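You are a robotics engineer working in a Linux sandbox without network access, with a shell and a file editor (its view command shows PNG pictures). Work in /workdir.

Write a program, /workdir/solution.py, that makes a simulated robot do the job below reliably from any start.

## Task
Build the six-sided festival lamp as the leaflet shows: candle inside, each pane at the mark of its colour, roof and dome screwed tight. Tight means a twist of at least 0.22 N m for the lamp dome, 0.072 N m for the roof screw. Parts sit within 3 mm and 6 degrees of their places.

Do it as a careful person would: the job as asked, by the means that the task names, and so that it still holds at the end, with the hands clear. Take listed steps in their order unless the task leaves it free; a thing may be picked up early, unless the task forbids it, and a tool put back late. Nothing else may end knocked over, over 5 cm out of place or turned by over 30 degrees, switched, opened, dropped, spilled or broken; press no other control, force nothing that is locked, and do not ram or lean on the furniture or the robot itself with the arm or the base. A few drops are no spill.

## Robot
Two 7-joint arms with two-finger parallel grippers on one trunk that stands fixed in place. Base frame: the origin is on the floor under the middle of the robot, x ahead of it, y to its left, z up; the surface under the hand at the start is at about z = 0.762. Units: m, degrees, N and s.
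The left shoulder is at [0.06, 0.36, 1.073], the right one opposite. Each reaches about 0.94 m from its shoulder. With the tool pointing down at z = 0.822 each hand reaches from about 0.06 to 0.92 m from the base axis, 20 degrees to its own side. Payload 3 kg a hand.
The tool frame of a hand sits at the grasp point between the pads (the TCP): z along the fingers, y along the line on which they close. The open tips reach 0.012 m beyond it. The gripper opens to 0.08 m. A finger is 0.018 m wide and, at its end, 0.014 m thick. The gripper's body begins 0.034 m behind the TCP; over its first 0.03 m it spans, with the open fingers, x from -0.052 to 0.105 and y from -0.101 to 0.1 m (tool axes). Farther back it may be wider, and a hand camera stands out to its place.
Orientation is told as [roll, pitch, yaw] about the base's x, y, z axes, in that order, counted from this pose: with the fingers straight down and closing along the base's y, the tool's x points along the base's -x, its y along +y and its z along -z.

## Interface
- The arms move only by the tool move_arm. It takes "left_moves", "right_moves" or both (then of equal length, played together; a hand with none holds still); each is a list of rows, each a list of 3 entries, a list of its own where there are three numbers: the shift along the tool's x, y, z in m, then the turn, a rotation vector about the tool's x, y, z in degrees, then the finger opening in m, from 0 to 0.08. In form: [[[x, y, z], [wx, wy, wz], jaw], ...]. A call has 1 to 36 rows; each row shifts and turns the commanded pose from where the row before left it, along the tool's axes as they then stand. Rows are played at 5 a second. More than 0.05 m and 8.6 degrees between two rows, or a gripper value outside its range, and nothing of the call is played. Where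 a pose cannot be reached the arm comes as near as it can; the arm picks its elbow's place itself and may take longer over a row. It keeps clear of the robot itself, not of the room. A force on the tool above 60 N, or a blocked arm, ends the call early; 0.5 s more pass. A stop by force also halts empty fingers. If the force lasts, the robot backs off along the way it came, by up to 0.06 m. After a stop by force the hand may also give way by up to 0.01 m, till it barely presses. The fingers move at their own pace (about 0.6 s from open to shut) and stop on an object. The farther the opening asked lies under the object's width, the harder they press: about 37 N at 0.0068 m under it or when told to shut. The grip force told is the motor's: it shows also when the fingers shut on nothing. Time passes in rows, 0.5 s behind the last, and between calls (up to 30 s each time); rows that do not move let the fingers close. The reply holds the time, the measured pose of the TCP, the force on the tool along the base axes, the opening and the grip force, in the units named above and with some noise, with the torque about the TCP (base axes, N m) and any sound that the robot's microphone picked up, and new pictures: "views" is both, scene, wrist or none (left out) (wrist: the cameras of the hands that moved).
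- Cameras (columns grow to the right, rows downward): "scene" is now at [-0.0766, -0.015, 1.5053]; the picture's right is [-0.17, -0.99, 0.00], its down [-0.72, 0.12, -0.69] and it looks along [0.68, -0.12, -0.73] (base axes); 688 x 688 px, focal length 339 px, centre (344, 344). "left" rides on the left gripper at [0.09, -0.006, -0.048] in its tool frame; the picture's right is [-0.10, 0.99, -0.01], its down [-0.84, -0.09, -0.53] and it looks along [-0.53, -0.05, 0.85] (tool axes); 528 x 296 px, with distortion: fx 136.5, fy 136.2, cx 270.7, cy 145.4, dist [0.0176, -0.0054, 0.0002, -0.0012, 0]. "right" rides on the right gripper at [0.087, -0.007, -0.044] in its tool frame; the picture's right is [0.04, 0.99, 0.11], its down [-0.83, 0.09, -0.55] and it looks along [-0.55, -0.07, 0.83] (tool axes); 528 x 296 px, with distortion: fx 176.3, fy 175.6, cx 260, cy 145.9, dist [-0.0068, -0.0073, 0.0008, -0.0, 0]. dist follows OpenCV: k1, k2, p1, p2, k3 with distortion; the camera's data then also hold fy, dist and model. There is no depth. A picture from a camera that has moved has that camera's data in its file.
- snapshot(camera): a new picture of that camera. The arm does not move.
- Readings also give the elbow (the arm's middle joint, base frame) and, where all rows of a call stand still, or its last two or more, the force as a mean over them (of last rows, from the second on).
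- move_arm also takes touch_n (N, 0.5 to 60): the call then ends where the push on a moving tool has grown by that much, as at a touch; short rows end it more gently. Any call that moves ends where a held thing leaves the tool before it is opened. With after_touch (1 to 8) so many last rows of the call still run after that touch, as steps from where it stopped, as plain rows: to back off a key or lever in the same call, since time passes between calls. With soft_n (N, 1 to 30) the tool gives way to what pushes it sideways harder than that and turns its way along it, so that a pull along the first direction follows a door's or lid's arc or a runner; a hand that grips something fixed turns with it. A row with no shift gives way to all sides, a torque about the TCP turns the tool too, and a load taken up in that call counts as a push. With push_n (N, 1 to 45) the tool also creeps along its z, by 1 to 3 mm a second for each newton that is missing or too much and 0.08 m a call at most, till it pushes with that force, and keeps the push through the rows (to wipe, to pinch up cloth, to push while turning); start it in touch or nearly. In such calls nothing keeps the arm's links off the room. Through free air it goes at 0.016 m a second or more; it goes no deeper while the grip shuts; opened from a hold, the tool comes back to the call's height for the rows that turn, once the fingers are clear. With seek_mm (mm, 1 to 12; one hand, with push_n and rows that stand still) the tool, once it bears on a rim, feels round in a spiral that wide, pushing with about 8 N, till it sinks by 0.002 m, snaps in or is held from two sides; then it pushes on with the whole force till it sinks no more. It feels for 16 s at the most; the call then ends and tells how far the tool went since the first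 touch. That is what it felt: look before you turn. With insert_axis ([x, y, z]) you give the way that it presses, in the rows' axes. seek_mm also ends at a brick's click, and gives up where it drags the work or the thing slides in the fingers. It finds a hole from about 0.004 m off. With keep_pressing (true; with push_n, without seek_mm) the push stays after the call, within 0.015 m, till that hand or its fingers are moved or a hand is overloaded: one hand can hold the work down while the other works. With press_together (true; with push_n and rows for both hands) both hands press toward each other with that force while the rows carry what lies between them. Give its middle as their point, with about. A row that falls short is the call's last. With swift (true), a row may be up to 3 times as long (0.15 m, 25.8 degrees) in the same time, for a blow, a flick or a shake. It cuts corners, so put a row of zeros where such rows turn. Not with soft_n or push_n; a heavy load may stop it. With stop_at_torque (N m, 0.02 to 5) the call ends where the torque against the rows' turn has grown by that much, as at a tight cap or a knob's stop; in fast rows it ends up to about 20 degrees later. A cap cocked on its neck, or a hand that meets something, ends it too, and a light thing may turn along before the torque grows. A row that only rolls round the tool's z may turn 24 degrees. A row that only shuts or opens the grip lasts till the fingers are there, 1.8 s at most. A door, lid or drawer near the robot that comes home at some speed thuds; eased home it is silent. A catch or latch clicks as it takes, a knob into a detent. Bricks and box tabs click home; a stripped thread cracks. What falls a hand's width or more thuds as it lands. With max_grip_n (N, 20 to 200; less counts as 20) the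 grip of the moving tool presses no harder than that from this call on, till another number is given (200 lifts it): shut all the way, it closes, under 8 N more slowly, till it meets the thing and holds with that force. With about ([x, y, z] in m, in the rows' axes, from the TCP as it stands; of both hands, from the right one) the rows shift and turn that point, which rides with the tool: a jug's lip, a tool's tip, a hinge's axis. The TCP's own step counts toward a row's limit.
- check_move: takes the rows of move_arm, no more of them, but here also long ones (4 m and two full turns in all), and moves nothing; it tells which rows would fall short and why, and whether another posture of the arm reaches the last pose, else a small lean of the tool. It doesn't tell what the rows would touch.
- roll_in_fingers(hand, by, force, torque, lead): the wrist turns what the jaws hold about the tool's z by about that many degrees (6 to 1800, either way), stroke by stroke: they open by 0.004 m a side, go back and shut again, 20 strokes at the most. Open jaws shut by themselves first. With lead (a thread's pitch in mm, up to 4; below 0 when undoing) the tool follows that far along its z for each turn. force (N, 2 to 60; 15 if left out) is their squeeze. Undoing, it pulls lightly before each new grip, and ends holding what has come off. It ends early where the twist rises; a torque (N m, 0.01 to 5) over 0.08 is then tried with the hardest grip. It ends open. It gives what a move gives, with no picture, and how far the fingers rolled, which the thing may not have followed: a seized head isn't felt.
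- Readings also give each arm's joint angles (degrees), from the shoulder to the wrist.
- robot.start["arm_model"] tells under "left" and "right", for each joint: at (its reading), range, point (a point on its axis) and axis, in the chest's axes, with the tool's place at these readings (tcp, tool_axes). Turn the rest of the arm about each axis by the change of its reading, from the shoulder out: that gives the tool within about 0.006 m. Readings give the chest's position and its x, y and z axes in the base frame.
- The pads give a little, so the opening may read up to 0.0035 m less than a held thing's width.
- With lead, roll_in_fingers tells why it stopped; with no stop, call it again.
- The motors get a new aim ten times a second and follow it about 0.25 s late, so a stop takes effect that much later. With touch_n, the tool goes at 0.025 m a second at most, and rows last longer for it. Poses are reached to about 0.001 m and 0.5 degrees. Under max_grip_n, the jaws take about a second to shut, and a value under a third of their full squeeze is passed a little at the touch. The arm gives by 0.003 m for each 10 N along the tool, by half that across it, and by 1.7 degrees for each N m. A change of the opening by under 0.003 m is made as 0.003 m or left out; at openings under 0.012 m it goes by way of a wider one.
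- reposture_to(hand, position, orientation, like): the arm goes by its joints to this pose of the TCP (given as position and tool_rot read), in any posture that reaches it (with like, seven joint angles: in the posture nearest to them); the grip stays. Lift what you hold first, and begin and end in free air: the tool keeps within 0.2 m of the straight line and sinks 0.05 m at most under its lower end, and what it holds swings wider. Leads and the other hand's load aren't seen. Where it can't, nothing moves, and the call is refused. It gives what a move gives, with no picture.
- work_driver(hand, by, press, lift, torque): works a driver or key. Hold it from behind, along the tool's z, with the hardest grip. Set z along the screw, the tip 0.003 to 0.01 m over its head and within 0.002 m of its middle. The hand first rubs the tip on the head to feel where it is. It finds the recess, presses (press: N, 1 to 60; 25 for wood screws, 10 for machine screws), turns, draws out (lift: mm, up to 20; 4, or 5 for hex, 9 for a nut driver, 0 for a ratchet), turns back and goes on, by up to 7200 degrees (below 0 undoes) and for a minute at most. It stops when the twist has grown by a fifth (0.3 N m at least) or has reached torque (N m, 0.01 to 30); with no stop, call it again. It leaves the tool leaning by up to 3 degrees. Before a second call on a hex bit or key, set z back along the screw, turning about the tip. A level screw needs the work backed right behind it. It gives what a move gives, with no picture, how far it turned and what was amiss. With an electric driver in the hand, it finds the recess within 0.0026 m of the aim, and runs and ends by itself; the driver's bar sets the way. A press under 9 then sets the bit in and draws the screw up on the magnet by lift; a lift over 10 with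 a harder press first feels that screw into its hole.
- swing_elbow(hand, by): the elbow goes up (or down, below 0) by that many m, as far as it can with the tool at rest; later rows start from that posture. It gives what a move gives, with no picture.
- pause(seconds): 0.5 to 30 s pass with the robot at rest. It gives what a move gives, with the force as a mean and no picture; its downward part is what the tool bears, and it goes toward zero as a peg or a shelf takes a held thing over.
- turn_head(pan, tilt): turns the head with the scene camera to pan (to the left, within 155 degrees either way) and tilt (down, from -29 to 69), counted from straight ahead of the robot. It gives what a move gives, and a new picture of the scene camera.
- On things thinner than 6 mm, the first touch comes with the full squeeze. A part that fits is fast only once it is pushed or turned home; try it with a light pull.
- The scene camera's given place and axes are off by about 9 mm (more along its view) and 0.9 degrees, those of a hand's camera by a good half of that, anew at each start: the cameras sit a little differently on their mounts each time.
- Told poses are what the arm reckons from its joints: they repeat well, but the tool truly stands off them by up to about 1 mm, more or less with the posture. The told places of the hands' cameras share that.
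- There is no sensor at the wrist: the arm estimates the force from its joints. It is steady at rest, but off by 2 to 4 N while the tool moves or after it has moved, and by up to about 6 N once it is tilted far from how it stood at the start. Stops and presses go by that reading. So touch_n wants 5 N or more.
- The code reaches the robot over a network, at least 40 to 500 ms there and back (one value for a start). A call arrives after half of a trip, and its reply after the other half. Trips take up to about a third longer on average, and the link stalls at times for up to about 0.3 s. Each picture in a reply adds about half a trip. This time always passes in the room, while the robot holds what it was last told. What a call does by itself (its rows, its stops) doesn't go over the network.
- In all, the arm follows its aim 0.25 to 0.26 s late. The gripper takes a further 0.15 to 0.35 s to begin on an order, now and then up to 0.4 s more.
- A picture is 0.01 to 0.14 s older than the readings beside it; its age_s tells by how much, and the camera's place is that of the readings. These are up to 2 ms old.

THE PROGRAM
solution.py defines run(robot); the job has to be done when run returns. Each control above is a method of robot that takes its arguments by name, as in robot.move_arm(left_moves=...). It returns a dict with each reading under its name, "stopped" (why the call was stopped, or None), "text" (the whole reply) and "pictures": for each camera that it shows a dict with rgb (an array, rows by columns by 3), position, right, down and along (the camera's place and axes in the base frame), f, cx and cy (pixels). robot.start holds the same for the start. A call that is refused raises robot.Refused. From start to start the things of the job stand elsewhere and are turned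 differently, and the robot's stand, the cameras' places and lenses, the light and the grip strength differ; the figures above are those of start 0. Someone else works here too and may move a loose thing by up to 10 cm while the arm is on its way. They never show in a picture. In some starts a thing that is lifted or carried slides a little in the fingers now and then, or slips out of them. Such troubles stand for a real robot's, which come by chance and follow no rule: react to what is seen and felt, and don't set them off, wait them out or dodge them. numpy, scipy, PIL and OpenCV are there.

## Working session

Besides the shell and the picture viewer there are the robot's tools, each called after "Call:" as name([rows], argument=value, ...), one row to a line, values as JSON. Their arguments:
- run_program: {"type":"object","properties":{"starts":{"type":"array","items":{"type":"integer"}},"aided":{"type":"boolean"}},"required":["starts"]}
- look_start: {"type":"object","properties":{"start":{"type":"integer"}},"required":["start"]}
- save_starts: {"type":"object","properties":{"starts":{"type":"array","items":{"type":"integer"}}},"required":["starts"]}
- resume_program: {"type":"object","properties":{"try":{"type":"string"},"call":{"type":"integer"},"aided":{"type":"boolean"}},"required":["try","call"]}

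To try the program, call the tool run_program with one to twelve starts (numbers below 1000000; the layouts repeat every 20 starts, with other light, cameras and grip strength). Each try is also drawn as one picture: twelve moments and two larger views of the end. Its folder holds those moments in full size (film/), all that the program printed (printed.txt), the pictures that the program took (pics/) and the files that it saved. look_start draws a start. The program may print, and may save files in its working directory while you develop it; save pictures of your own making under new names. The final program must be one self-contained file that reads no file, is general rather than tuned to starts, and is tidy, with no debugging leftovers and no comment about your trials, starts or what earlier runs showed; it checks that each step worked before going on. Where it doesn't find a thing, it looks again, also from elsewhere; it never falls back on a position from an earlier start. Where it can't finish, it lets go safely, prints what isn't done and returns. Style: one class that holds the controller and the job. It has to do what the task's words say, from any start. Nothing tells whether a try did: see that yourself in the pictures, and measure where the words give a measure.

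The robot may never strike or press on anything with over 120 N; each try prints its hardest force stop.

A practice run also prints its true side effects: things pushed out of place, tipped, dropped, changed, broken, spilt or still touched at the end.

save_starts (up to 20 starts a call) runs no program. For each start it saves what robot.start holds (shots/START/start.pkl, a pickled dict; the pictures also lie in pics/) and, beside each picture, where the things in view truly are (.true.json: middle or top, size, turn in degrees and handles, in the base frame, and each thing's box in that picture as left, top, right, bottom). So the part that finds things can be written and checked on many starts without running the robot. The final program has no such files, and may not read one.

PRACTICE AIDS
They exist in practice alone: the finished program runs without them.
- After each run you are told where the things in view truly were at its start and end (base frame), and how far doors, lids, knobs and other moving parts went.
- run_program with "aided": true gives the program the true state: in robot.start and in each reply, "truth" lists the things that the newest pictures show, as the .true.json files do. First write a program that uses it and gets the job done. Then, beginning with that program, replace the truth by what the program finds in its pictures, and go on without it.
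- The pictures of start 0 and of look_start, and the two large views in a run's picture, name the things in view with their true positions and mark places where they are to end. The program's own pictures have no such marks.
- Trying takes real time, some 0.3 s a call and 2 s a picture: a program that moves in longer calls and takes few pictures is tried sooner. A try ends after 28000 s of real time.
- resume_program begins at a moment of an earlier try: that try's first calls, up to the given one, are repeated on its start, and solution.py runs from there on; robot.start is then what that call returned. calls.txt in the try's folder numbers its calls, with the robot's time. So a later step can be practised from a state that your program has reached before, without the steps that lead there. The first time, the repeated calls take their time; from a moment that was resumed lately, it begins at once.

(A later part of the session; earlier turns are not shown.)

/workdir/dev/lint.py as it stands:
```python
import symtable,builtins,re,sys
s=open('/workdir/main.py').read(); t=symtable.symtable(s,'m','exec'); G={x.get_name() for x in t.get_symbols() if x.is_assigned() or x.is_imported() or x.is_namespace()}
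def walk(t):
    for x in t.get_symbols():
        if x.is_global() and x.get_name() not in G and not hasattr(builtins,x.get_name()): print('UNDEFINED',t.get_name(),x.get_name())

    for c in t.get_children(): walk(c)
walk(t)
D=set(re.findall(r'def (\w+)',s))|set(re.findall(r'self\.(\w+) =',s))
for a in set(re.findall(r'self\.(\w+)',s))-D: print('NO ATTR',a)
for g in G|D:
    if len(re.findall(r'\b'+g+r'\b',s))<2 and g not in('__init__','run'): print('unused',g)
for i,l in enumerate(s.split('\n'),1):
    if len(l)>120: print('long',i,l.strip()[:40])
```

```bash
cd /workdir && wc -l src/*.py && cat mk.sh && ls runs | tail -15
```

```text
  117 src/10_head.py
   92 src/20_models.py
  200 src/30_see.py
  139 src/35_find.py
  160 src/50_move.py
  197 src/60_look.py
  190 src/70_handle.py
  237 src/80_job.py
 1332 total
#!/bin/bash
# mk.sh [final] | [resume-state-file|-] [stop-after|None] [drop steps e.g. 2,3,]
cd /workdir; cat src/*.py > main.py
if [ "$1" = final ]; then cp main.py solution.py; else cat main.py dev/hook.py > solution.py
[ -n "$1" ] && [ "$1" != - ] && echo "RESUME = '$1'" >> solution.py
[ -n "$2" ] && echo "STOP_AFTER = $2" >> solution.py; [ -n "$3" ] && echo "DROPS = ($3)" >> solution.py; fi
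python dev/lint.py; python -c "import solution" && echo built
069_start164
069_start172
069_start177
070_start177
071_start177
072_start300
072_start301
072_start302
072_start303
072_start304
072_start305
072_start306
072_start307
072_start308
072_start309
```

```bash
cd /workdir && cat src/80_job.py
```

```text
    # ------------------------------------------------------------ the job

    def fit_candle(self):
        self.pick("right", self.candle)
        seat = self.aim(self.candle, self.frame, [pose(z=BASE_TOP, yaw=yaw) for yaw in range(0, 360, 30)], 122)
        goal = self.frame.pose @ seat
        self.bring(self.candle, pose(z=115) @ goal)
        self.lower(self.candle, goal, 14, 1.3)
        self.let_go(self.candle, seat)
        self.confirm("right", self.candle)

    def plan_pane(self):
        """The next side, the pane of its colour for it and the hand, so that no arm has to stretch.

        The sides go in the leaflet's order, but a fallen pane waits while there is no room to take it.
        """
        def strain(pane, side, hand):
            ends = pose(z=130) @ self.where(pane), self.board @ SIDES[side] @ pose(SLOT_RADIUS, z=235)
            return (max(EASY_STRETCH, *(self.stretch(hand, pose(*end[:3, 3]) @ DOWN) for end in ends))
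                    - EASY_STRETCH + 2 - SIDE[hand]) ** 3

        panes = [pane for pane in self.panes if pane.seat is None]
        for pane in panes:
            self.locate("left", pane)
        free = [pane for pane in panes if not self.cramped("left", pane)]
        panes = [pane for pane in panes if pane.hand] or free or panes
        tone = next(pane.tone for side in self.empty for pane in panes if pane.tone == self.marks[side])
        sides = [side for side in self.empty if self.marks[side] == tone]
        pane = min(permutations(pane for pane in panes if pane.tone == tone),
                   key=lambda order: sum(min(strain(*pair, hand) for hand in SIDE) for pair in zip(order, sides)))[0]
        return sides[0], pane, min(SIDE, key=lambda hand: strain(pane, sides[0], hand))

    def fit_pane(self):
        side, pane, hand = self.plan_pane()
        self.pick(hand, pane)
        hand = pane.hand
        seats = [SIDES[side] @ pose(SLOT_RADIUS, 0, BASE_TOP, yaw) for yaw in (90, 270)]
        seat = self.aim(pane, self.frame, seats, 120)
        try:
            self.thread(pane, seat @ pose(*next(pane.nudges)))
        except RuntimeError:
            self.lift(hand, self.frame.pose[2, 3] + 230 - self.tool(hand)[2, 3], stride=8)
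            raise
        self.let_go(pane, seat)
        self.confirm(hand, pane)
        self.empty.remove(side)

    def thread(self, pane, seat):
        """Slides a pane down its grooves: tilted, a corner first against a post without insert, then upright."""
        hand, mouth = pane.hand, self.frame.pose @ seat @ pose(z=POST_TOP - BASE_TOP)
        way = min((way for way in (1, -1) if abs(carry(seat, (25 * way, 0, 0))[1]) < 50),
                  key=lambda way: self.stretch(hand, mouth @ pose(30 * way) @ inv(pane.pose)))
        corner = np.array([25.5 * way, 0, 0])

        def leaning(offset, depth, tilt):
            return mouth @ pose(offset * way, 0, -depth) @ turn((0, tilt * way, 0), corner) @ inv(pane.pose)

        def reached(depth):
            x, _, z = carry(inv(mouth) @ self.where(pane), corner) - corner
            if -z < depth:
                raise RuntimeError(f"the {pane.name} catches {-z:.0f} mm down its grooves")
            return x * way

        self.settle(hand, leaning(-5.5, -5, 7), carry(pane.pose, corner))
        self.move(hand, leaning(-5.5, 3, 7), stride=3, touch_n=6)
        reached(1.3)
        self.move(hand, leaning(1.5, 3, 7), stride=1, touch_n=6)
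        self.lift(hand, -5.5, stride=1, touch_n=8)
        offset = reached(6)
        self.move(hand, *[leaning(offset, 8.5, tilt) for tilt in (5, 3, 1, 0)], touch_n=8)
        for push in (0.5, 1.2, 1.9, 2.6):
            if not self.move(hand, *[leaning(offset + push, depth, 0) for depth in (9.5, 20)], stride=2, touch_n=8):
                break
        offset = reached(18) - 0.3
        self.move(hand, leaning(offset, 98, 0), stride=5, touch_n=10)
        reached(95)
        self.move(hand, leaning(offset, 111, 0), stride=2, touch_n=8)
        reached(POST_TOP - BASE_TOP - 2.5)

    def inspect(self):
        """Looks at all that is in the frame, before the roof hides it."""
        views = self.look_at_lamp("right")
        for part in self.built():
            if not self.seated(part, views):
                raise RuntimeError(f"the {part.name} isn't in its seat")

    def fit_roof(self):
        self.pick("right", self.roof)
        seat = self.aim(self.roof, self.frame, [pose(z=ROOF_SEAT, yaw=yaw) for yaw in (0, 180)], 30)
        self.lower(self.roof, self.frame.pose @ seat, 11, 1.0)
        self.let_go(self.roof, seat)
        self.confirm("right", self.roof)

    def stand_screw(self, hand, screw):
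        """Stands a screw in a free hole of the roof, unless it is there already, and returns that seat.

        One that lay on its side goes in from the front right.
        """
        free = [post @ pose(z=POST_TOP - 1) for post in SCREW_POSTS
                if all(apart(post, part.seat) > 1 for part in self.built())]
        for seat in free:
            if norm(carry(self.frame.pose @ seat - screw.pose, (0, 0, SCREW.top))) < 3:
                return seat
        if self.cramped(hand, screw):
            self.lay_free(hand, screw)
        self.pick(hand, screw)
        seat, yaws = (free[-1], (140, 150, 165, 180)) if self.lies(screw) else (free[0], range(0, 360, 30))
        hole = self.aim(screw, self.roof, [inv(self.roof.seat) @ seat @ pose(yaw=yaw) for yaw in yaws], 22)
        self.lower(screw, self.roof.pose @ hole, 9, 1.0)
        self.let_go(screw)
        return seat

    def start_screw(self, screw):
        """Gives a screw its first turn with the fingers, and tries it with a light pull."""
        hand = "right"
        for each in self.screws:
            self.locate(hand, each)
        seat = self.stand_screw(hand, screw)
        goal = self.frame.pose @ seat
        grasp = pose(*carry(goal, (0, 0, 21)), 45) @ DOWN
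        self.openings[hand] = screw.opening
        self.travel(hand, pose(z=24) @ grasp)
        self.settle(hand, grasp)
        self.call("roll_in_fingers", hand=hand, by=360, force=15, lead=0.8)
        self.grip(hand, 0, max_grip_n=screw.force)
        screw.pose, screw.hand = inv(grasp) @ goal, hand
        if not self.lift(hand, 3, stride=0.5, touch_n=4):
            self.lift(hand, 20, stride=5)
            raise RuntimeError("the screw's thread didn't take")
        self.let_go(screw, seat)

    def drive_screw(self, screw):
        hand = "right"
        self.pick(hand, self.driver)
        head = inv(self.roof.seat) @ screw.seat @ pose(z=13)
        seat = self.aim(self.driver, self.roof, [head @ pose(yaw=yaw) for yaw in range(0, 360, 30)], 16)
        self.bring(self.driver, self.roof.pose @ seat @ pose(z=5))
        stopped = self.call("work_driver", hand=hand, by=7200, press=24, lift=4)
        tip = (inv(self.frame.pose) @ self.where(self.driver))[2, 3]
        self.lift(hand, 25, stride=4)
        if "twist" not in stopped or tip > 129.2:
            raise RuntimeError("the screw isn't tight yet")

    def return_driver(self):
        if not self.driver.hand:
            self.pick("right", self.driver)
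        seat = self.aim(self.driver, self.block, [pose(z=6, yaw=heading(inv(self.block.pose) @ self.driver.spot))], 80)
        goal = self.block.pose @ seat
        self.lower(self.driver, goal, 70, 2.0, 4)
        self.let_go(self.driver)

    def fit_dome(self):
        self.pick("right", self.dome)
        seat = self.aim(self.dome, self.roof, [pose(z=14, yaw=yaw) for yaw in range(0, 360, 30)], 38)
        self.lower(self.dome, self.roof.pose @ seat, 26, 1.2)

    def twist_dome(self):
        """Twists the dome on degree by degree, pressing so that the lamp stays put. Returns the twist that it bore."""
        def torque():
            return self.reply["right_ft_torque"][2]

        self.rest("right", 3)
        free = torque()
        self.grip("right", 0, max_grip_n=200)
        self.rest("right", 8, push_n=25)
        for _ in range(30):
            self.call("move_arm", right_moves=[[[0, 0, 0], [0, 0, step], 0] for step in (1, 0, 0, 0, 0, 0)], push_n=25)
            if torque() - free > 0.45:
                break
        borne = torque()
        self.grip("right", self.dome.opening)
        return borne - torque()

    def tighten_dome(self):
        """Rolls the dome down its thread, then twists it tight."""
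        hand, dome = "right", self.dome
        self.openings[hand] = dome.opening
        if not dome.hand:
            self.travel(hand, pose(*carry(dome.pose, (0, 0, dome.height + 40)), 45) @ DOWN)
            self.lift(hand, -40, stride=3, touch_n=6)
        dome.pose, dome.hand = self.roof.pose @ pose(z=10), None
        stops = (self.call("roll_in_fingers", hand=hand, by=1080, force=20, lead=1.25, torque=0.15) for _ in range(4))
        tight = "twist" in next(filter(None, stops), "") and any(self.twist_dome() > 0.36 for _ in range(3))
        self.grip(hand, dome.opening)
        self.lift(hand, 50, stride=15)
        if not tight:
            raise RuntimeError("the dome isn't tight yet")

    def check_dome(self):
        """Looks whether the dome has come all the way down on the roof."""
        self.locate("right", self.roof)
        views = self.look_around("right", self.dome.pose[:3, 3], 200)
        self.track(self.roof, views)
        score, place = max((self.rate(self.dome, views, self.roof.pose @ pose(z=11, yaw=yaw), (1, 1, 2, 1, 1, 8))
                            for yaw in (0, 10, 20)), key=itemgetter(0))
        if score < 0.3 or (inv(self.roof.pose) @ place)[2, 3] > 12.5 or lean(place) > 4:
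            raise RuntimeError("the dome doesn't sit on the roof")

    def withdraw(self, hand):
        """Puts back what a hand still holds, and takes it clear."""
        for part in self.held(hand):
            self.put_back(part)
        if self.board is not None:
            self.park(hand)

    def steps(self):
        return [("finding the parts", self.survey), ("the candle", self.fit_candle),
                *[(f"pane {number + 1}", self.fit_pane) for number in range(6)],
                ("checking the frame", self.inspect), ("the roof", self.fit_roof),
                *[(f"{verb} screw {number}", step, screw)
                  for verb, step in (("starting", self.start_screw), ("tightening", self.drive_screw))
                  for number, screw in enumerate(self.screws, 1)],
                ("putting the screwdriver back", self.return_driver),
                ("the dome", self.fit_dome), ("tightening the dome", self.tighten_dome),
                ("checking the dome", self.check_dome)]

    def attempt(self, name, step, *arguments):
        for _ in range(10):
            try:
                step(*arguments)
                return True
            except (RuntimeError, self.robot.Refused) as trouble:
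                print(f"Trouble with {name}: {trouble}")
        return False

    def build(self):
        steps = self.steps()
        while steps and self.attempt(*steps[0]):
            steps.pop(0)
        for hand in ("right", "left"):
            self.attempt(f"clearing the {hand} hand", self.withdraw, hand)
        print("Not done: " + ", ".join(step[0] for step in steps) if steps else "The lamp is built.")


def run(robot):
    LampBuilder(robot).build()
```

```bash
cd /workdir; cat src/70_handle.py; cat src/50_move.py
```

```text
    # ------------------------------------------------------------ taking and putting

    def approach(self, hand, target, options, height, without=(), bias=0.0):
        """Hovers over the best of some tool poses, given in a target's axes, and measures target and load there.

        Returns the number of that pose, once the target is seen where it was taken to be.
        """
        for _ in range(4):
            before = target.pose
            best = self.choose(hand, before @ options, [target, *without], bias)
            place = before @ options[best]
            if self.room(hand, place[None], [target, *without])[0] < target.least_room:
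                if not self.held(hand):
                    target.pose = None
                raise RuntimeError(f"there is no room for the {hand} hand at the {target.name}")
            hover = pose(z=height) @ place if self.held(hand) else place @ pose(z=-height)
            views = [self.picture_beside(hand, hover)]
            self.travel(hand, hover)
            views.append(self.picture(hand))
            for part in self.held(hand):
                self.gauge(part, views)
            self.track(target, views)
            if abs(carry(target.pose - before, target.shape.corners)).max() < 8:
                return best
        raise RuntimeError(f"the {target.name} doesn't stay where it was seen")

    def take(self, hand, part, options, height, width, bias, play=2.5):
        """Shuts the fingers on a part, in the best of some tool poses in its axes.

        Low down it creeps, and it eases off what it has come down on.
        """
        def short():
            return -(inv(grasp) @ self.tool(hand))[2, 3]

        best = self.approach(hand, part, np.array(options), height, self.under(part), bias)
        grasp, opening = part.pose @ options[best], self.openings[hand]
        self.settle(hand, grasp @ pose(z=6 - height))
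        low = grasp[2, 3] < carry(part.pose, part.shape.corners)[:, 2].min() + 34
        if self.move(hand, *[grasp @ pose(z=-0.7 * gap) for gap in range(12 * low, -1, -1)], stride=3, touch_n=6):
            self.lift(hand, 0.7)
        elif low and short() > 1.1:
            self.lift(hand, 0.7 + short())
        if short() < 8:
            self.grip(hand, 0, max_grip_n=part.force)
        if abs(self.jaw(hand) - width) > play:
            self.misses.append(grasp)
            # Fingers that shut beside a part may have toppled it.
            if not self.openings[hand]:
                part.spot, part.pose = part.pose, None
            self.grip(hand, opening)
            self.move(hand, grasp @ pose(z=-height), stride=10)
            raise RuntimeError(f"the fingers missed the {part.name}")
        part.spot, part.pose, part.hand = part.pose, pose(z=short()) @ inv(options[best]), hand

    def take_by_top(self, hand, part):
        self.openings[hand] = part.opening
        grasps = list(product(part.grasps, part.shifts))
        self.take(hand, part, [pose(z=part.height, yaw=yaw) @ pose(shift) @ DOWN for yaw, shift in grasps],
                  part.shape.top + 24 - part.height, part.width, [-abs(shift) / 20 for _, shift in grasps])

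    def take_fallen(self, hand, part):
        """Takes a lying part across its width. Its foot is taken to be the end nearer to where it stood."""
        width = np.ptp(part.shape.corners[:, 0]) - 0.7
        self.openings[hand] = width + 11
        self.take(hand, part, part.holds, 45, width,
                  [-apart(part.pose @ hold @ pose(50), part.spot) / 400 for hold in part.holds])

    def lay_free(self, hand, screw):
        """Pinches a lying screw any way that there is room for, and lays it down where the roof stood."""
        self.openings[hand] = 21
        middle = pose(*carry(screw.pose, (0, 0, 8)))
        lying, grasps = inv(middle) @ screw.pose, list(product(screw.grasps, screw.shifts))
        self.take(hand, screw, [inv(lying) @ pose(z=6.5, yaw=yaw) @ pose(shift) @ DOWN for yaw, shift in grasps],
                  40, 9, [-abs(shift) / 20 for _, shift in grasps], play=6)
        screw.source = self.tool(hand)
        self.lift(hand, 40, stride=12)
        places = np.array([pose(*self.roof.spot[:2, 3], self.board[2, 3] + 3, yaw) @ lying for yaw in screw.grasps])
        tools = places @ inv(screw.pose)
        best = self.choose(hand, tools, bias=self.merits(hand, places @ screw.holds, enough=3))
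        self.travel(hand, pose(z=30) @ tools[best])
        self.lift(hand, -30, stride=0.7, touch_n=5)
        self.let_go(screw)
        screw.spot, screw.pose = screw.pose, None

    def hand_over(self, part):
        """The left hand offers a part that it holds across, and the right hand takes it by its top."""
        if part.pose[0, 2] > 0:
            part.pose = part.pose @ pose(z=part.shape.top, pitch=180)
        self.travel("left", pose(430, 60, self.board[2, 3] + 250, roll=45) @ inv(part.pose))
        self.gauge(part, [self.picture("left")])
        spot, held = part.spot, part.pose
        part.pose, part.hand = self.where(part), None
        try:
            self.take_by_top("right", part)
        finally:
            part.spot = spot
            if not part.hand:
                part.pose, part.hand = held, "left"
        self.grip("left", 80)
        self.move("left", self.tool("left") @ pose(z=-80), stride=20)
        self.park("left")

    def pick(self, hand, part):
        """Takes a part and lifts it, unless a hand has it already. A long one taken across ends in the right hand."""
        self.locate(hand, part)
        long = part.shape.top > 60
        if not part.hand:
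            fallen = self.lies(part) or self.cramped(hand, part)
            hand = "left" if fallen and long else hand
            self.make_way(hand)
            (self.take_fallen if fallen else self.take_by_top)(hand, part)
            part.source = self.tool(hand)
            self.lift(hand, 75, stride=12)
        if self.lies(part) and long:
            self.hand_over(part)

    @staticmethod
    def lies(part):
        """Whether a part lies on its side, on the board or in the fingers."""
        return abs(part.pose[2, 2]) < 0.72

    def cramped(self, hand, part):
        """Whether a part lies where there is no room to take it across, or leans with no room at its top."""
        if part.hand or not part.holds or lean(part.pose) < 12:
            return False
        grasps = part.holds if self.lies(part) else [pose(z=part.height, yaw=yaw) @ DOWN for yaw in part.grasps]
        return self.room(hand, part.pose @ grasps, [part, *self.stands, *self.under(part)]).max() < 0.8

    def under(self, part):
        """The holder, if a part stands in it."""
        if part.pose is None or self.holder.pose is None:
            return []
        return [self.holder] * bool(self.off_holder(part, part.pose) < 0)

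    def aim(self, part, target, seats, height):
        """Brings a held part over one of its possible seats, given in a target's axes. Returns that seat."""
        self.locate(OTHER[part.hand], target)
        self.make_way(part.hand)
        seats = np.array(seats)
        return seats[self.approach(part.hand, target, seats @ inv(part.pose), height, self.built())]

    def bring(self, part, place):
        self.settle(part.hand, place @ inv(part.pose), part.pose[:3, 3])

    def lower(self, part, goal, gap, step, tolerance=2.5):
        """Lowers a held part into its place. Where it lands early and hasn't slid, it tries steps to each side."""
        rings = [lathe((step * ring, 0), sides=max(1, 6 * ring)) for ring in range(3)]
        for x, y, _ in np.vstack(rings):
            self.bring(part, pose(x, y, gap) @ goal)
            self.lift(part.hand, -gap - 4, stride=1.5, touch_n=6)
            if (self.where(part) - goal)[2, 3] > tolerance and x == y == 0:
                self.notice_slide(part, self.picture(part.hand))
            above = (self.where(part) - goal)[2, 3]
            if above < tolerance:
                return
            gap = above + 2.5
            self.lift(part.hand, 2.5)
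        raise RuntimeError(f"the {part.name} doesn't go into its place")

    def let_go(self, part, seat=None):
        """Opens the fingers and draws them up and off a part. With a seat, the part now belongs to the lamp."""
        hand = part.hand
        part.pose, part.hand, part.seat = self.where(part), None, seat
        self.grip(hand, max(part.opening, self.jaw(hand) + 7))
        self.lift(hand, part.shape.top + 30 - part.height, stride=15)

    def seated(self, part, views):
        """Whether pictures show a part in its seat."""
        part.pose = self.frame.pose @ part.seat
        score, place = self.rate(part, views, part.pose, (1, 1, 1, 0.5, 0.5, 1))
        return score > 0.33 and abs(carry(place - part.pose, part.shape.core)).max() < 3

    def confirm(self, hand, part):
        """Makes sure that a part that was let go stands in its seat. One that clings to a pad is held again."""
        with suppress(RuntimeError):
            if (self.seated(part, [self.picture_beside(hand, self.tool(hand))])
                    or self.seated(part, self.look_at_lamp(hand))):
                return
        part.spot, part.pose, part.seat = part.pose, None, None
        self.grip(hand, 0)
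        if self.jaw(hand) > 1.5:
            part.pose, part.hand = inv(pose(z=part.height) @ DOWN), hand
        raise RuntimeError(f"the {part.name} isn't seen in its seat")

    def put_back(self, part):
        """Sets a held part down where it was taken."""
        self.travel(part.hand, pose(z=120) @ part.source)
        self.move(part.hand, part.source, stride=2, touch_n=6)
        self.let_go(part)

    # ------------------------------------------------------------ moving

    def jaw(self, hand):
        return 1000 * self.reply[hand + "_grip_width"]

    def held(self, hand):
        return [part for part in self.parts if part.hand == hand]

    def where(self, part):
        return self.tool(part.hand) @ part.pose if part.hand else part.pose

    def call(self, control, **arguments):
        """Works one of the robot's controls and makes sure that what was held still is."""
        self.note(getattr(self.robot, control)(**arguments))
        stopped = self.reply["stopped"] or ""
        for part in self.parts:
            if part.hand and (self.jaw(part.hand) < 1.5 or "left the tool" in stopped):
                part.spot, part.pose, part.hand = self.where(part), None, None
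                raise RuntimeError(f"the {part.name} slipped out of the fingers")
        return stopped

    def rest(self, hand, rows=1, **options):
        return self.call("move_arm", **{hand + "_moves": [[[0] * 3, [0] * 3, self.openings[hand] / 1000]] * rows},
                         **options)

    def grip(self, hand, opening, **options):
        self.openings[hand] = opening
        self.rest(hand, **options)

    def move(self, hand, *places, stride=45.0, **options):
        """Takes the tool through poses along straight lines. Returns whether a touch ended the move."""
        rows, here = [], self.tool(hand)
        for place in places:
            shift, spin = (place - here)[:3, 3], rotvec(inv(here) @ place)
            count = int(max(norm(shift) / stride, norm(spin) / 8.4)) + 1
            rows += [[(shift @ (here @ turn(spin * k / count))[:3, :3] / count / 1000).tolist(),
                      (spin / count).tolist(), self.openings[hand] / 1000] for k in range(count)]
            here = place
        for first in range(0, len(rows), 36):
            stopped = self.call("move_arm", **{hand + "_moves": rows[first:first + 36]}, **options)
            if stopped and "touch_n" not in options:
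                raise RuntimeError(f"the {hand} arm was stopped: {stopped}")
            if stopped:
                return True
        return False

    def lift(self, hand, height, **options):
        return self.move(hand, pose(z=height) @ self.tool(hand), **options)

    def settle(self, hand, place, point=(0, 0, 0)):
        """Goes to a pose, and corrects until a point that rides with the tool is where it should be."""
        self.move(hand, place, stride=15)
        for _ in range(3):
            miss = carry(place, point) - carry(self.tool(hand), point)
            if norm(miss * (1, 1, 0.3)) < 0.5:
                return
            if norm(miss) > 8:
                raise RuntimeError(f"the {hand} hand falls short")
            self.move(hand, pose(*0.7 * miss) @ self.tool(hand))

    def room(self, hand, places, without=()):
        """For each tool pose: the free room about the hand and its load, as a multiple of what they need."""
        half = self.openings[hand] / 2
        spans = [((-10.5, -half - 15), (10.5, half + 15, 12), 4), ((-9.5, -half - 26), (9.5, half + 26, -8), 4),
                 (PALM[0, :2], PALM[-1], 12)]
        for part in self.held(hand):
            corners = carry(part.pose, part.shape.corners)
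            spans.append((corners.min(0)[:2], corners.max(0), 6))
        things = [carry(part.pose, np.r_[part.shape.corners, part.shape.points]) for part in self.parts
                  if part.pose is not None and not part.hand and not any(part is other for other in without)]
        points = carry(inv(places), np.vstack([carry(self.board, LEAFLET), *things]))
        above = (carry(places, PALM)[..., 2].min(1) - self.board[2, 3] - STAND_TOP) / 12
        return np.min([above] + [np.maximum((low - points[..., :2]).max(2), (points - high).max(2)).min(1) / need
                                 for low, high, need in spans], axis=0)

    def winding(self, hand, place):
        """How far the wrist would be turned from the middle of its range at a tool pose."""
        wrist = SIDE[hand] * (self.reply[hand + "_joint angles"][6] - WRIST_MIDDLE)
        return (wrist + heading(place) - heading(self.tool(hand)) + 180) % 360 - 180

    @staticmethod
    def stretch(hand, place):
        """How far the sixth joint is from the shoulder at a tool pose."""
        x, y, z = carry(inv(place), SHOULDER * (1, SIDE[hand], 1))
        return np.hypot(np.hypot(x, y) - WRIST_ASIDE, z + WRIST_BEHIND)

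    def within_reach(self, hand, place):
        """A tool pose, shifted level toward the shoulder or away from it as far as the arm's length asks."""
        inward, stretch = unit((SHOULDER * (1, SIDE[hand], 1) - place[:3, 3])[:2]), self.stretch(hand, place)
        return pose(*1.1 * (stretch - np.clip(stretch, LEAST_STRETCH, FULL_STRETCH)) * inward) @ place

    def route(self, hand, place):
        """The way to a pose: up, across above all that stands in between, and down. A wide swing is made upright."""
        here = self.tool(hand)
        shift, swing = (place - here)[:2, 3], self.winding(hand, place) - self.winding(hand, here)
        leans = np.array([rotvec(pose(yaw=-heading(end)) @ end @ DOWN) for end in (here, place)])
        height = max(here[2, 3], place[2, 3], self.board[2, 3] + (POST_TOP + 30) * (norm(shift) > 100))
        level = [pose(*here[:2, 3] + share * shift, height, heading(here) + share * swing)
                 @ turn(np.power((1 - share, share), 1 + (swing / 90) ** 2) @ leans) @ DOWN
                 for share in np.linspace(0, 1, 31)]
        for rise in range(0, 400, 10):
            way = np.array([self.within_reach(hand, pose(z=rise) @ step) for step in level])
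            if self.room(hand, way).min() > 2:
                break
        return [*way[::5 if norm(leans) > 20 else 15], place]

    def travel(self, hand, place):
        """Goes to a pose by the route; where there is little room, it feels its way down."""
        way = self.route(hand, place)
        if self.room(hand, place[None])[0] > 1.5:
            self.move(hand, *way)
        else:
            self.move(hand, *way[:-1])
            if self.move(hand, place, stride=4, touch_n=7):
                self.move(hand, way[-2], stride=10)
                raise RuntimeError(f"something is in the {hand} hand's way")
        if norm(carry(self.tool(hand) - place, PALM), axis=1).max() > 25:
            raise RuntimeError(f"the {hand} hand doesn't get there")

    def reachable(self, hand, place):
        way = [self.tool(hand), *self.route(hand, place)]
        rows = [[(step[:3, 3] / 1000).tolist(), rotvec(step).tolist(), self.openings[hand] / 1000]
                for step in inv(way[:-1]) @ way[1:]]
        return "fall short" not in self.robot.check_move(**{hand + "_moves": rows})["text"]

    def merits(self, hand, places, without=(), enough=1):
        """Rates tool poses by the room about them, by how easy they are on the arm, and by earlier misses."""
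        strains = [(self.winding(hand, place) / 200) ** 4
                   + (max(0, self.stretch(hand, place) - EASY_STRETCH) + lean(place @ DOWN)) / 200
                   + sum(abs(carry(place - miss, PALM)).max() < 15 for miss in self.misses) / 2 for place in places]
        return np.minimum(self.room(hand, places, without), enough) - strains

    def choose(self, hand, places, without=(), bias=0.0):
        """Of tool poses that would all do, the number of the best one in reach."""
        for best in np.argsort(-self.merits(hand, places, without) - bias)[:16]:
            if self.reachable(hand, places[best]):
                return best
        raise RuntimeError(f"the {hand} hand doesn't reach")

    def wound(self, hand):
        """How far an upper arm has turned from its easy posture."""
        return abs(self.reply[hand + "_joint angles"][2])

    def park(self, hand):
        """Takes a hand up and out to its side, and its arm to an easy posture if a way there is found."""
        place = pose(594, 668 * SIDE[hand], 1164, -20 * SIDE[hand]) @ DOWN
        if norm((place - self.tool(hand))[:3, 3]) > 50:
            self.travel(hand, place)
        with suppress(self.robot.Refused):
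            if self.wound(hand) > 30:
                self.call("swing_elbow", hand=hand, by=0.2)
                self.call("reposture_to", hand=hand, position=(place[:3, 3] / 1000).tolist(),
                          orientation=[0, 0, -20 * SIDE[hand]], like=PARKED_JOINTS)

    def make_way(self, hand):
        """Parks the other hand, and this one too if its arm has wound itself up."""
        self.park(OTHER[hand])
        if self.wound(hand) > 85:
            self.park(hand)
```

```bash
cd /workdir && cat src/20_models.py; cat runs/072_start306/printed.txt; head -c 1500 runs/072_start306/calls.txt; wc -l runs/072_start306/calls.txt; ls runs/072_start306
```

```text
def toppled(model, roll, pitch=0):
    """The pose of a model that has fallen over by an angle and lies with its middle over the origin."""
    corners = carry(pose(pitch=pitch, roll=roll), model.corners)
    return pose(*-corners.mean(0)[:2], -corners[:, 2].min(), pitch=pitch, roll=roll)


# ---------------------------------------------------------------- the kit and the hand

DOWN = pose(pitch=180)
SIDE, OTHER = {"left": 1, "right": -1}, {"left": "right", "right": "left"}
# The left shoulder; the sixth joint's place beside and behind the TCP; the middle of the seventh joint's range.
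SHOULDER, WRIST_ASIDE, WRIST_BEHIND, WRIST_MIDDLE = np.array([60, 360, 1073]), 88, 207, -45
LEAST_STRETCH, EASY_STRETCH, FULL_STRETCH = 190, 660, 708
PARKED_JOINTS = [-30, 10, 0, 92, 0, 78, -50]
PALM = box((-52, 105), (-101, 101), [-34])
POST_TOP, POST_CIRCLE, BASE_TOP, SLOT_RADIUS, ROOF_SEAT = 122.0, 66.0, 16.0, 57.16, 116.0
POSTS = [pose(yaw=angle) @ pose(POST_CIRCLE) for angle in range(30, 360, 60)]
SCREW_POSTS = [pose(y=POST_CIRCLE), pose(y=-POST_CIRCLE)]
SIDES = [pose(yaw=angle) for angle in range(0, 360, 60)]
# The leaflet's order of the sides: front, back, front right, back left, front left, back right.
PANE_ORDER = (3, 0, 4, 1, 2, 5)
# Shifts along and across a slot, tried in turn while a pane catches.
NUDGES = (0, 0), (0, 0), (2, 0), (-2, 0), (0, 1.3), (0, -1.3)

FRAME = shape(
    [lathe((87, 0.3), (87, 15.6), sides=6, start=30)],
    marks=[carry(side, patch((63.4, 75), (-17.1, 17.1), 16.6)) for side in SIDES] + [lathe((22.2, 22.7))]
    + [carry(post, lathe((7.1, POST_TOP), sides=16)) for post in POSTS]
    + [carry(post, lathe((2.4, POST_TOP), sides=16)) for post in SCREW_POSTS],
    plain=[carry(post, lathe((7, BASE_TOP), (7, POST_TOP), sides=12)) for post in POSTS]
    + [carry(side, box((53.5, 61), (21 * way, 33 * way), (BASE_TOP, POST_TOP))) for side in SIDES for way in (1, -1)],
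    core=np.vstack([carry(post, box([0], [0], (50, 95))) for post in POSTS]))
PANE = shape([box((-25.1, 25.1), (-2, 2), (0.4, 103.9))], spacing=4, core=box((-19, 0, 19), [0], (24, 42, 70, 96)))
CANDLE = shape([lathe((18.7, 0), (19, 77.5))], plain=[lathe((3, 78), (4, 86), (1, 96), sides=8)])
ROOF = shape([lathe((79.3, 0), (79.3, 10), sides=6, start=30), lathe((8, 10), (8, 27), sides=16),
              lathe((3.7, 27), (3.7, 37), sides=12)],
             marks=[carry(post, lathe((3, 10), sides=16)) for post in SCREW_POSTS])
DOME = shape([lathe((40.7, 0), (43.7, 8), (43.6, 16), (39.5, 24), (30.4, 32), (10, 44), sides=12),
              lathe((12.8, 49.5), (12.8, 61.4), (1, 70.6), sides=16)])
SCREW = shape([lathe((4.4, 9), (4.4, 11.7), (3.4, 13.1), sides=16), lathe((2.55, 0.9), (2.55, 9), sides=12)],
              spacing=1.5)
ROUNDING = lathe((1, -3.9), (2.8, -2.8), (3.9, -1), (3.9, 1), (2.8, 2.8), (1, 3.9), sides=12, start=15)
DRIVER = shape(
    [(box((-16.5, 16.5), (-16.5, 16.5), (116.2, 215.4))[:, None] + ROUNDING).reshape(-1, 3),
     lathe((3.3, 12), (3.3, 86), sides=12)],
    marks=[carry(pose(yaw=yaw, roll=90), patch((-12.8, 12.8), (126, 190), 21.4)) for yaw in (0, 180)]
    + [carry(pose(yaw=yaw), patch((1.3, 5.2), (-1.3, 1.3), 220.3)) for yaw in range(0, 360, 90)],
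    plain=[lathe((7, 86), (13.5, 98), (13.5, 114), sides=12), box((-32, 32), (-4, 4), (98, 107))])
HOLDER = shape([box((-14, 14), (-31.2, 31.2), (0, 17.8))])
STAND = shape([box((-7.5, 7.5), (8.4 * way, 29.5 * way), (0, 14.5)) for way in (1, -1)], spacing=3,
              core=box((-3, 3), (-23, -15, 15, 23), [10]))
BLOCK = shape([box((-35, 35), (-52.5, 52.5), (0, 70))], marks=[lathe((5.4, 70), sides=16)])
FINGER = shape([box((-9.5, 9.5), (2, 8.95), (-5.4, 8.95))], spacing=2,
               plain=[box((-11, 11), (0, 2.5), (-8, 10)), box((-9, 9), (9.1, 14), (-4, 9)),
                      np.r_[box((-9, 9), (9.1, 14), [-4]), box((-9, 9), (17, 26), (-22, -34))]])

# Bounds on hue, saturation and brightness (as a share of the picture's median).
TONES = {"red": ((-25, 0.33, 0.2), (16, 1, 9)), "yellow": ((32, 0.42, 0.3), (62, 1, 9)),
         "blue": ((195, 0.12, 0.2), (270, 1, 9)), "green": ((105, 0.33, 0.15), (160, 1, 9)),
         "brass": ((32, 0.3, 0.5), (58, 0.68, 9)), "wood": ((20, 0.15, 0.3), (44, 0.56, 9)),
         "pale": ((-60, 0, 0.5), (300, 0.33, 9)), "russet": ((0, 0.12, 0.1), (28, 0.6, 9)),
         "dark": ((-60, 0, 0), (300, 1, 0.7))}
CAMERA_SLACK = (5, 5, 5, 0.5, 0.5, 0.5)
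BUILT_SLACK = (0.5, 0.5, 0.3, 0.02, 0.02, 0.3)

# In the axes of the frame on its board: the board, the height of the small stands on it, and the leaflet's easel.
BOARD_MIDDLE, BOARD_HALF, BOARD_THICKNESS, STAND_TOP = (-20, 0), (160, 400), 10, 18
LEAFLET = carry(pose(170, pitch=19), box([0], range(-320, 321, 20), range(0, 301, 20)))


def across(place, tilt=0):
    """The tool pose that pinches a lying part at a place on its axis, with the camera toward the place's -z."""
    return place @ pose(roll=-90) @ pose(yaw=-90) @ DOWN @ pose(pitch=tilt) @ pose(z=-8)


def thing(name, model, tone, **traits):
    """A part of the kit. Its pose is in the base frame, or in the tool's while a hand holds it."""
    usual = dict(
        pose=None, hand=None, spot=None, source=None, seat=None,
        # How it is looked for: grid step, turns and heights tried, how much higher it would stand and lie on the lamp,
        # turns that look nearly alike, slack of the fit, least score, viewing distance.
        grid=5, turns=[0], levels=[0], perches=(BASE_TOP, BASE_TOP),
        guises=[], slack=(8, 8, 0.7, 0.03, 0.03, 8), least=0.45, distance=340,
        # How it is taken: height of the TCP on it, turns and shifts of the tool, opening, width, grip force,
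        # how far the hand draws away to see past it, and the least room in which the hand feels its way to it.
        height=0, grasps=range(0, 360, 15), shifts=[0], opening=0, width=0, force=40, bulk=0, least_room=-3.5,
        # The angles by which it may have toppled, and the slack of the fit and the tool poses that take it then.
        falls=[], fallen_slack=(6, 6, 4, 8, 8, 10), holds=[])
    return SimpleNamespace(name=name, shape=model, tone=tone, **{**usual, **traits})



Trouble with pane 4: the red pane catches 13 mm down its grooves
Trouble with pane 4: the red pane catches 12 mm down its grooves
Trouble with pane 4: the red pane catches 12 mm down its grooves
Trouble with pane 4: the red pane catches 12 mm down its grooves
Trouble with pane 4: the red pane catches 11 mm down its grooves
Trouble with pane 4: the red pane catches 11 mm down its grooves
Trouble with pane 4: the red pane catches 10 mm down its grooves
Trouble with pane 4: the red pane catches 11 mm down its grooves
Trouble with pane 4: the red pane catches 9 mm down its grooves
Trouble with pane 4: the red pane catches 9 mm down its grooves
Not done: pane 4, pane 5, pane 6, checking the frame, the roof, starting screw 1, starting screw 2, tightening screw 1, tightening screw 2, putting the screwdriver back, the dome, tightening the dome, checking the dome
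1 4.2 s move_arm
2 6.0 s move_arm
3 6.8 s move_arm
4 9.9 s move_arm
5 10.7 s move_arm
6 13.7 s move_arm
7 14.5 s move_arm
8 17.4 s move_arm
9 18.2 s move_arm
10 21.2 s move_arm
11 22.0 s move_arm
12 25.1 s move_arm
13 26.1 s move_arm
14 29.1 s move_arm
15 29.9 s move_arm
16 43.0 s move_arm
17 44.3 s swing_elbow
18 46.2 s reposture_to
19 49.5 s move_arm
20 50.2 s move_arm
21 53.3 s move_arm
22 54.1 s move_arm
23 57.2 s move_arm
24 58.0 s move_arm
25 60.9 s move_arm
26 61.7 s move_arm
27 64.8 s move_arm
28 65.5 s move_arm
29 68.6 s move_arm
30 69.4 s move_arm
31 72.5 s move_arm
32 73.3 s move_arm
33 83.2 s check_move
34 86.9 s move_arm
35 87.7 s move_arm
36 90.0 s move_arm
37 90.8 s move_arm
38 92.0 s move_arm
39 95.4 s move_arm
40 97.0 s move_arm
41 99.1 s move_arm
42 99.6 s check_move
43 101.8 s move_arm
44 102.6 s move_arm
45 104.9 s move_arm
46 105.7 s move_arm
47 107.5 s move_arm
48 108.3 s move_arm
49 110.4 s move_arm
50 111.2 s move_arm
51 114.5 s move_arm
52 115.7 s move_arm
53 117.1 s move_arm
54 119.4 s move_arm
55 120.2 s move_arm
56 124.9 s move_arm
57 125.8 s swing_elbow
58 127.5 s reposture_to
59 127.7 s check_move
60 133.1 s move_arm
61 133.9 s move_arm
62 136.4 s move_arm
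63 137.2 s move_arm
64 138.6 s move_arm
65 141.2 s move_arm
66 142.4 s move_arm
67 144.4 s move_arm
68 145.0 s check_move
69 149.5 s move_arm
70 150.3 s move_arm
71 152.8 s move_arm
72 153.6 s move_arm
73 155.4 s move_arm
74 156.2 s move_arm
75 157.0 s move_arm
76 157.8 s move_arm
77 158.9 s mo331 runs/072_start306/calls.txt
calls.txt
film
film.png
pics
printed.txt
solution.py
```

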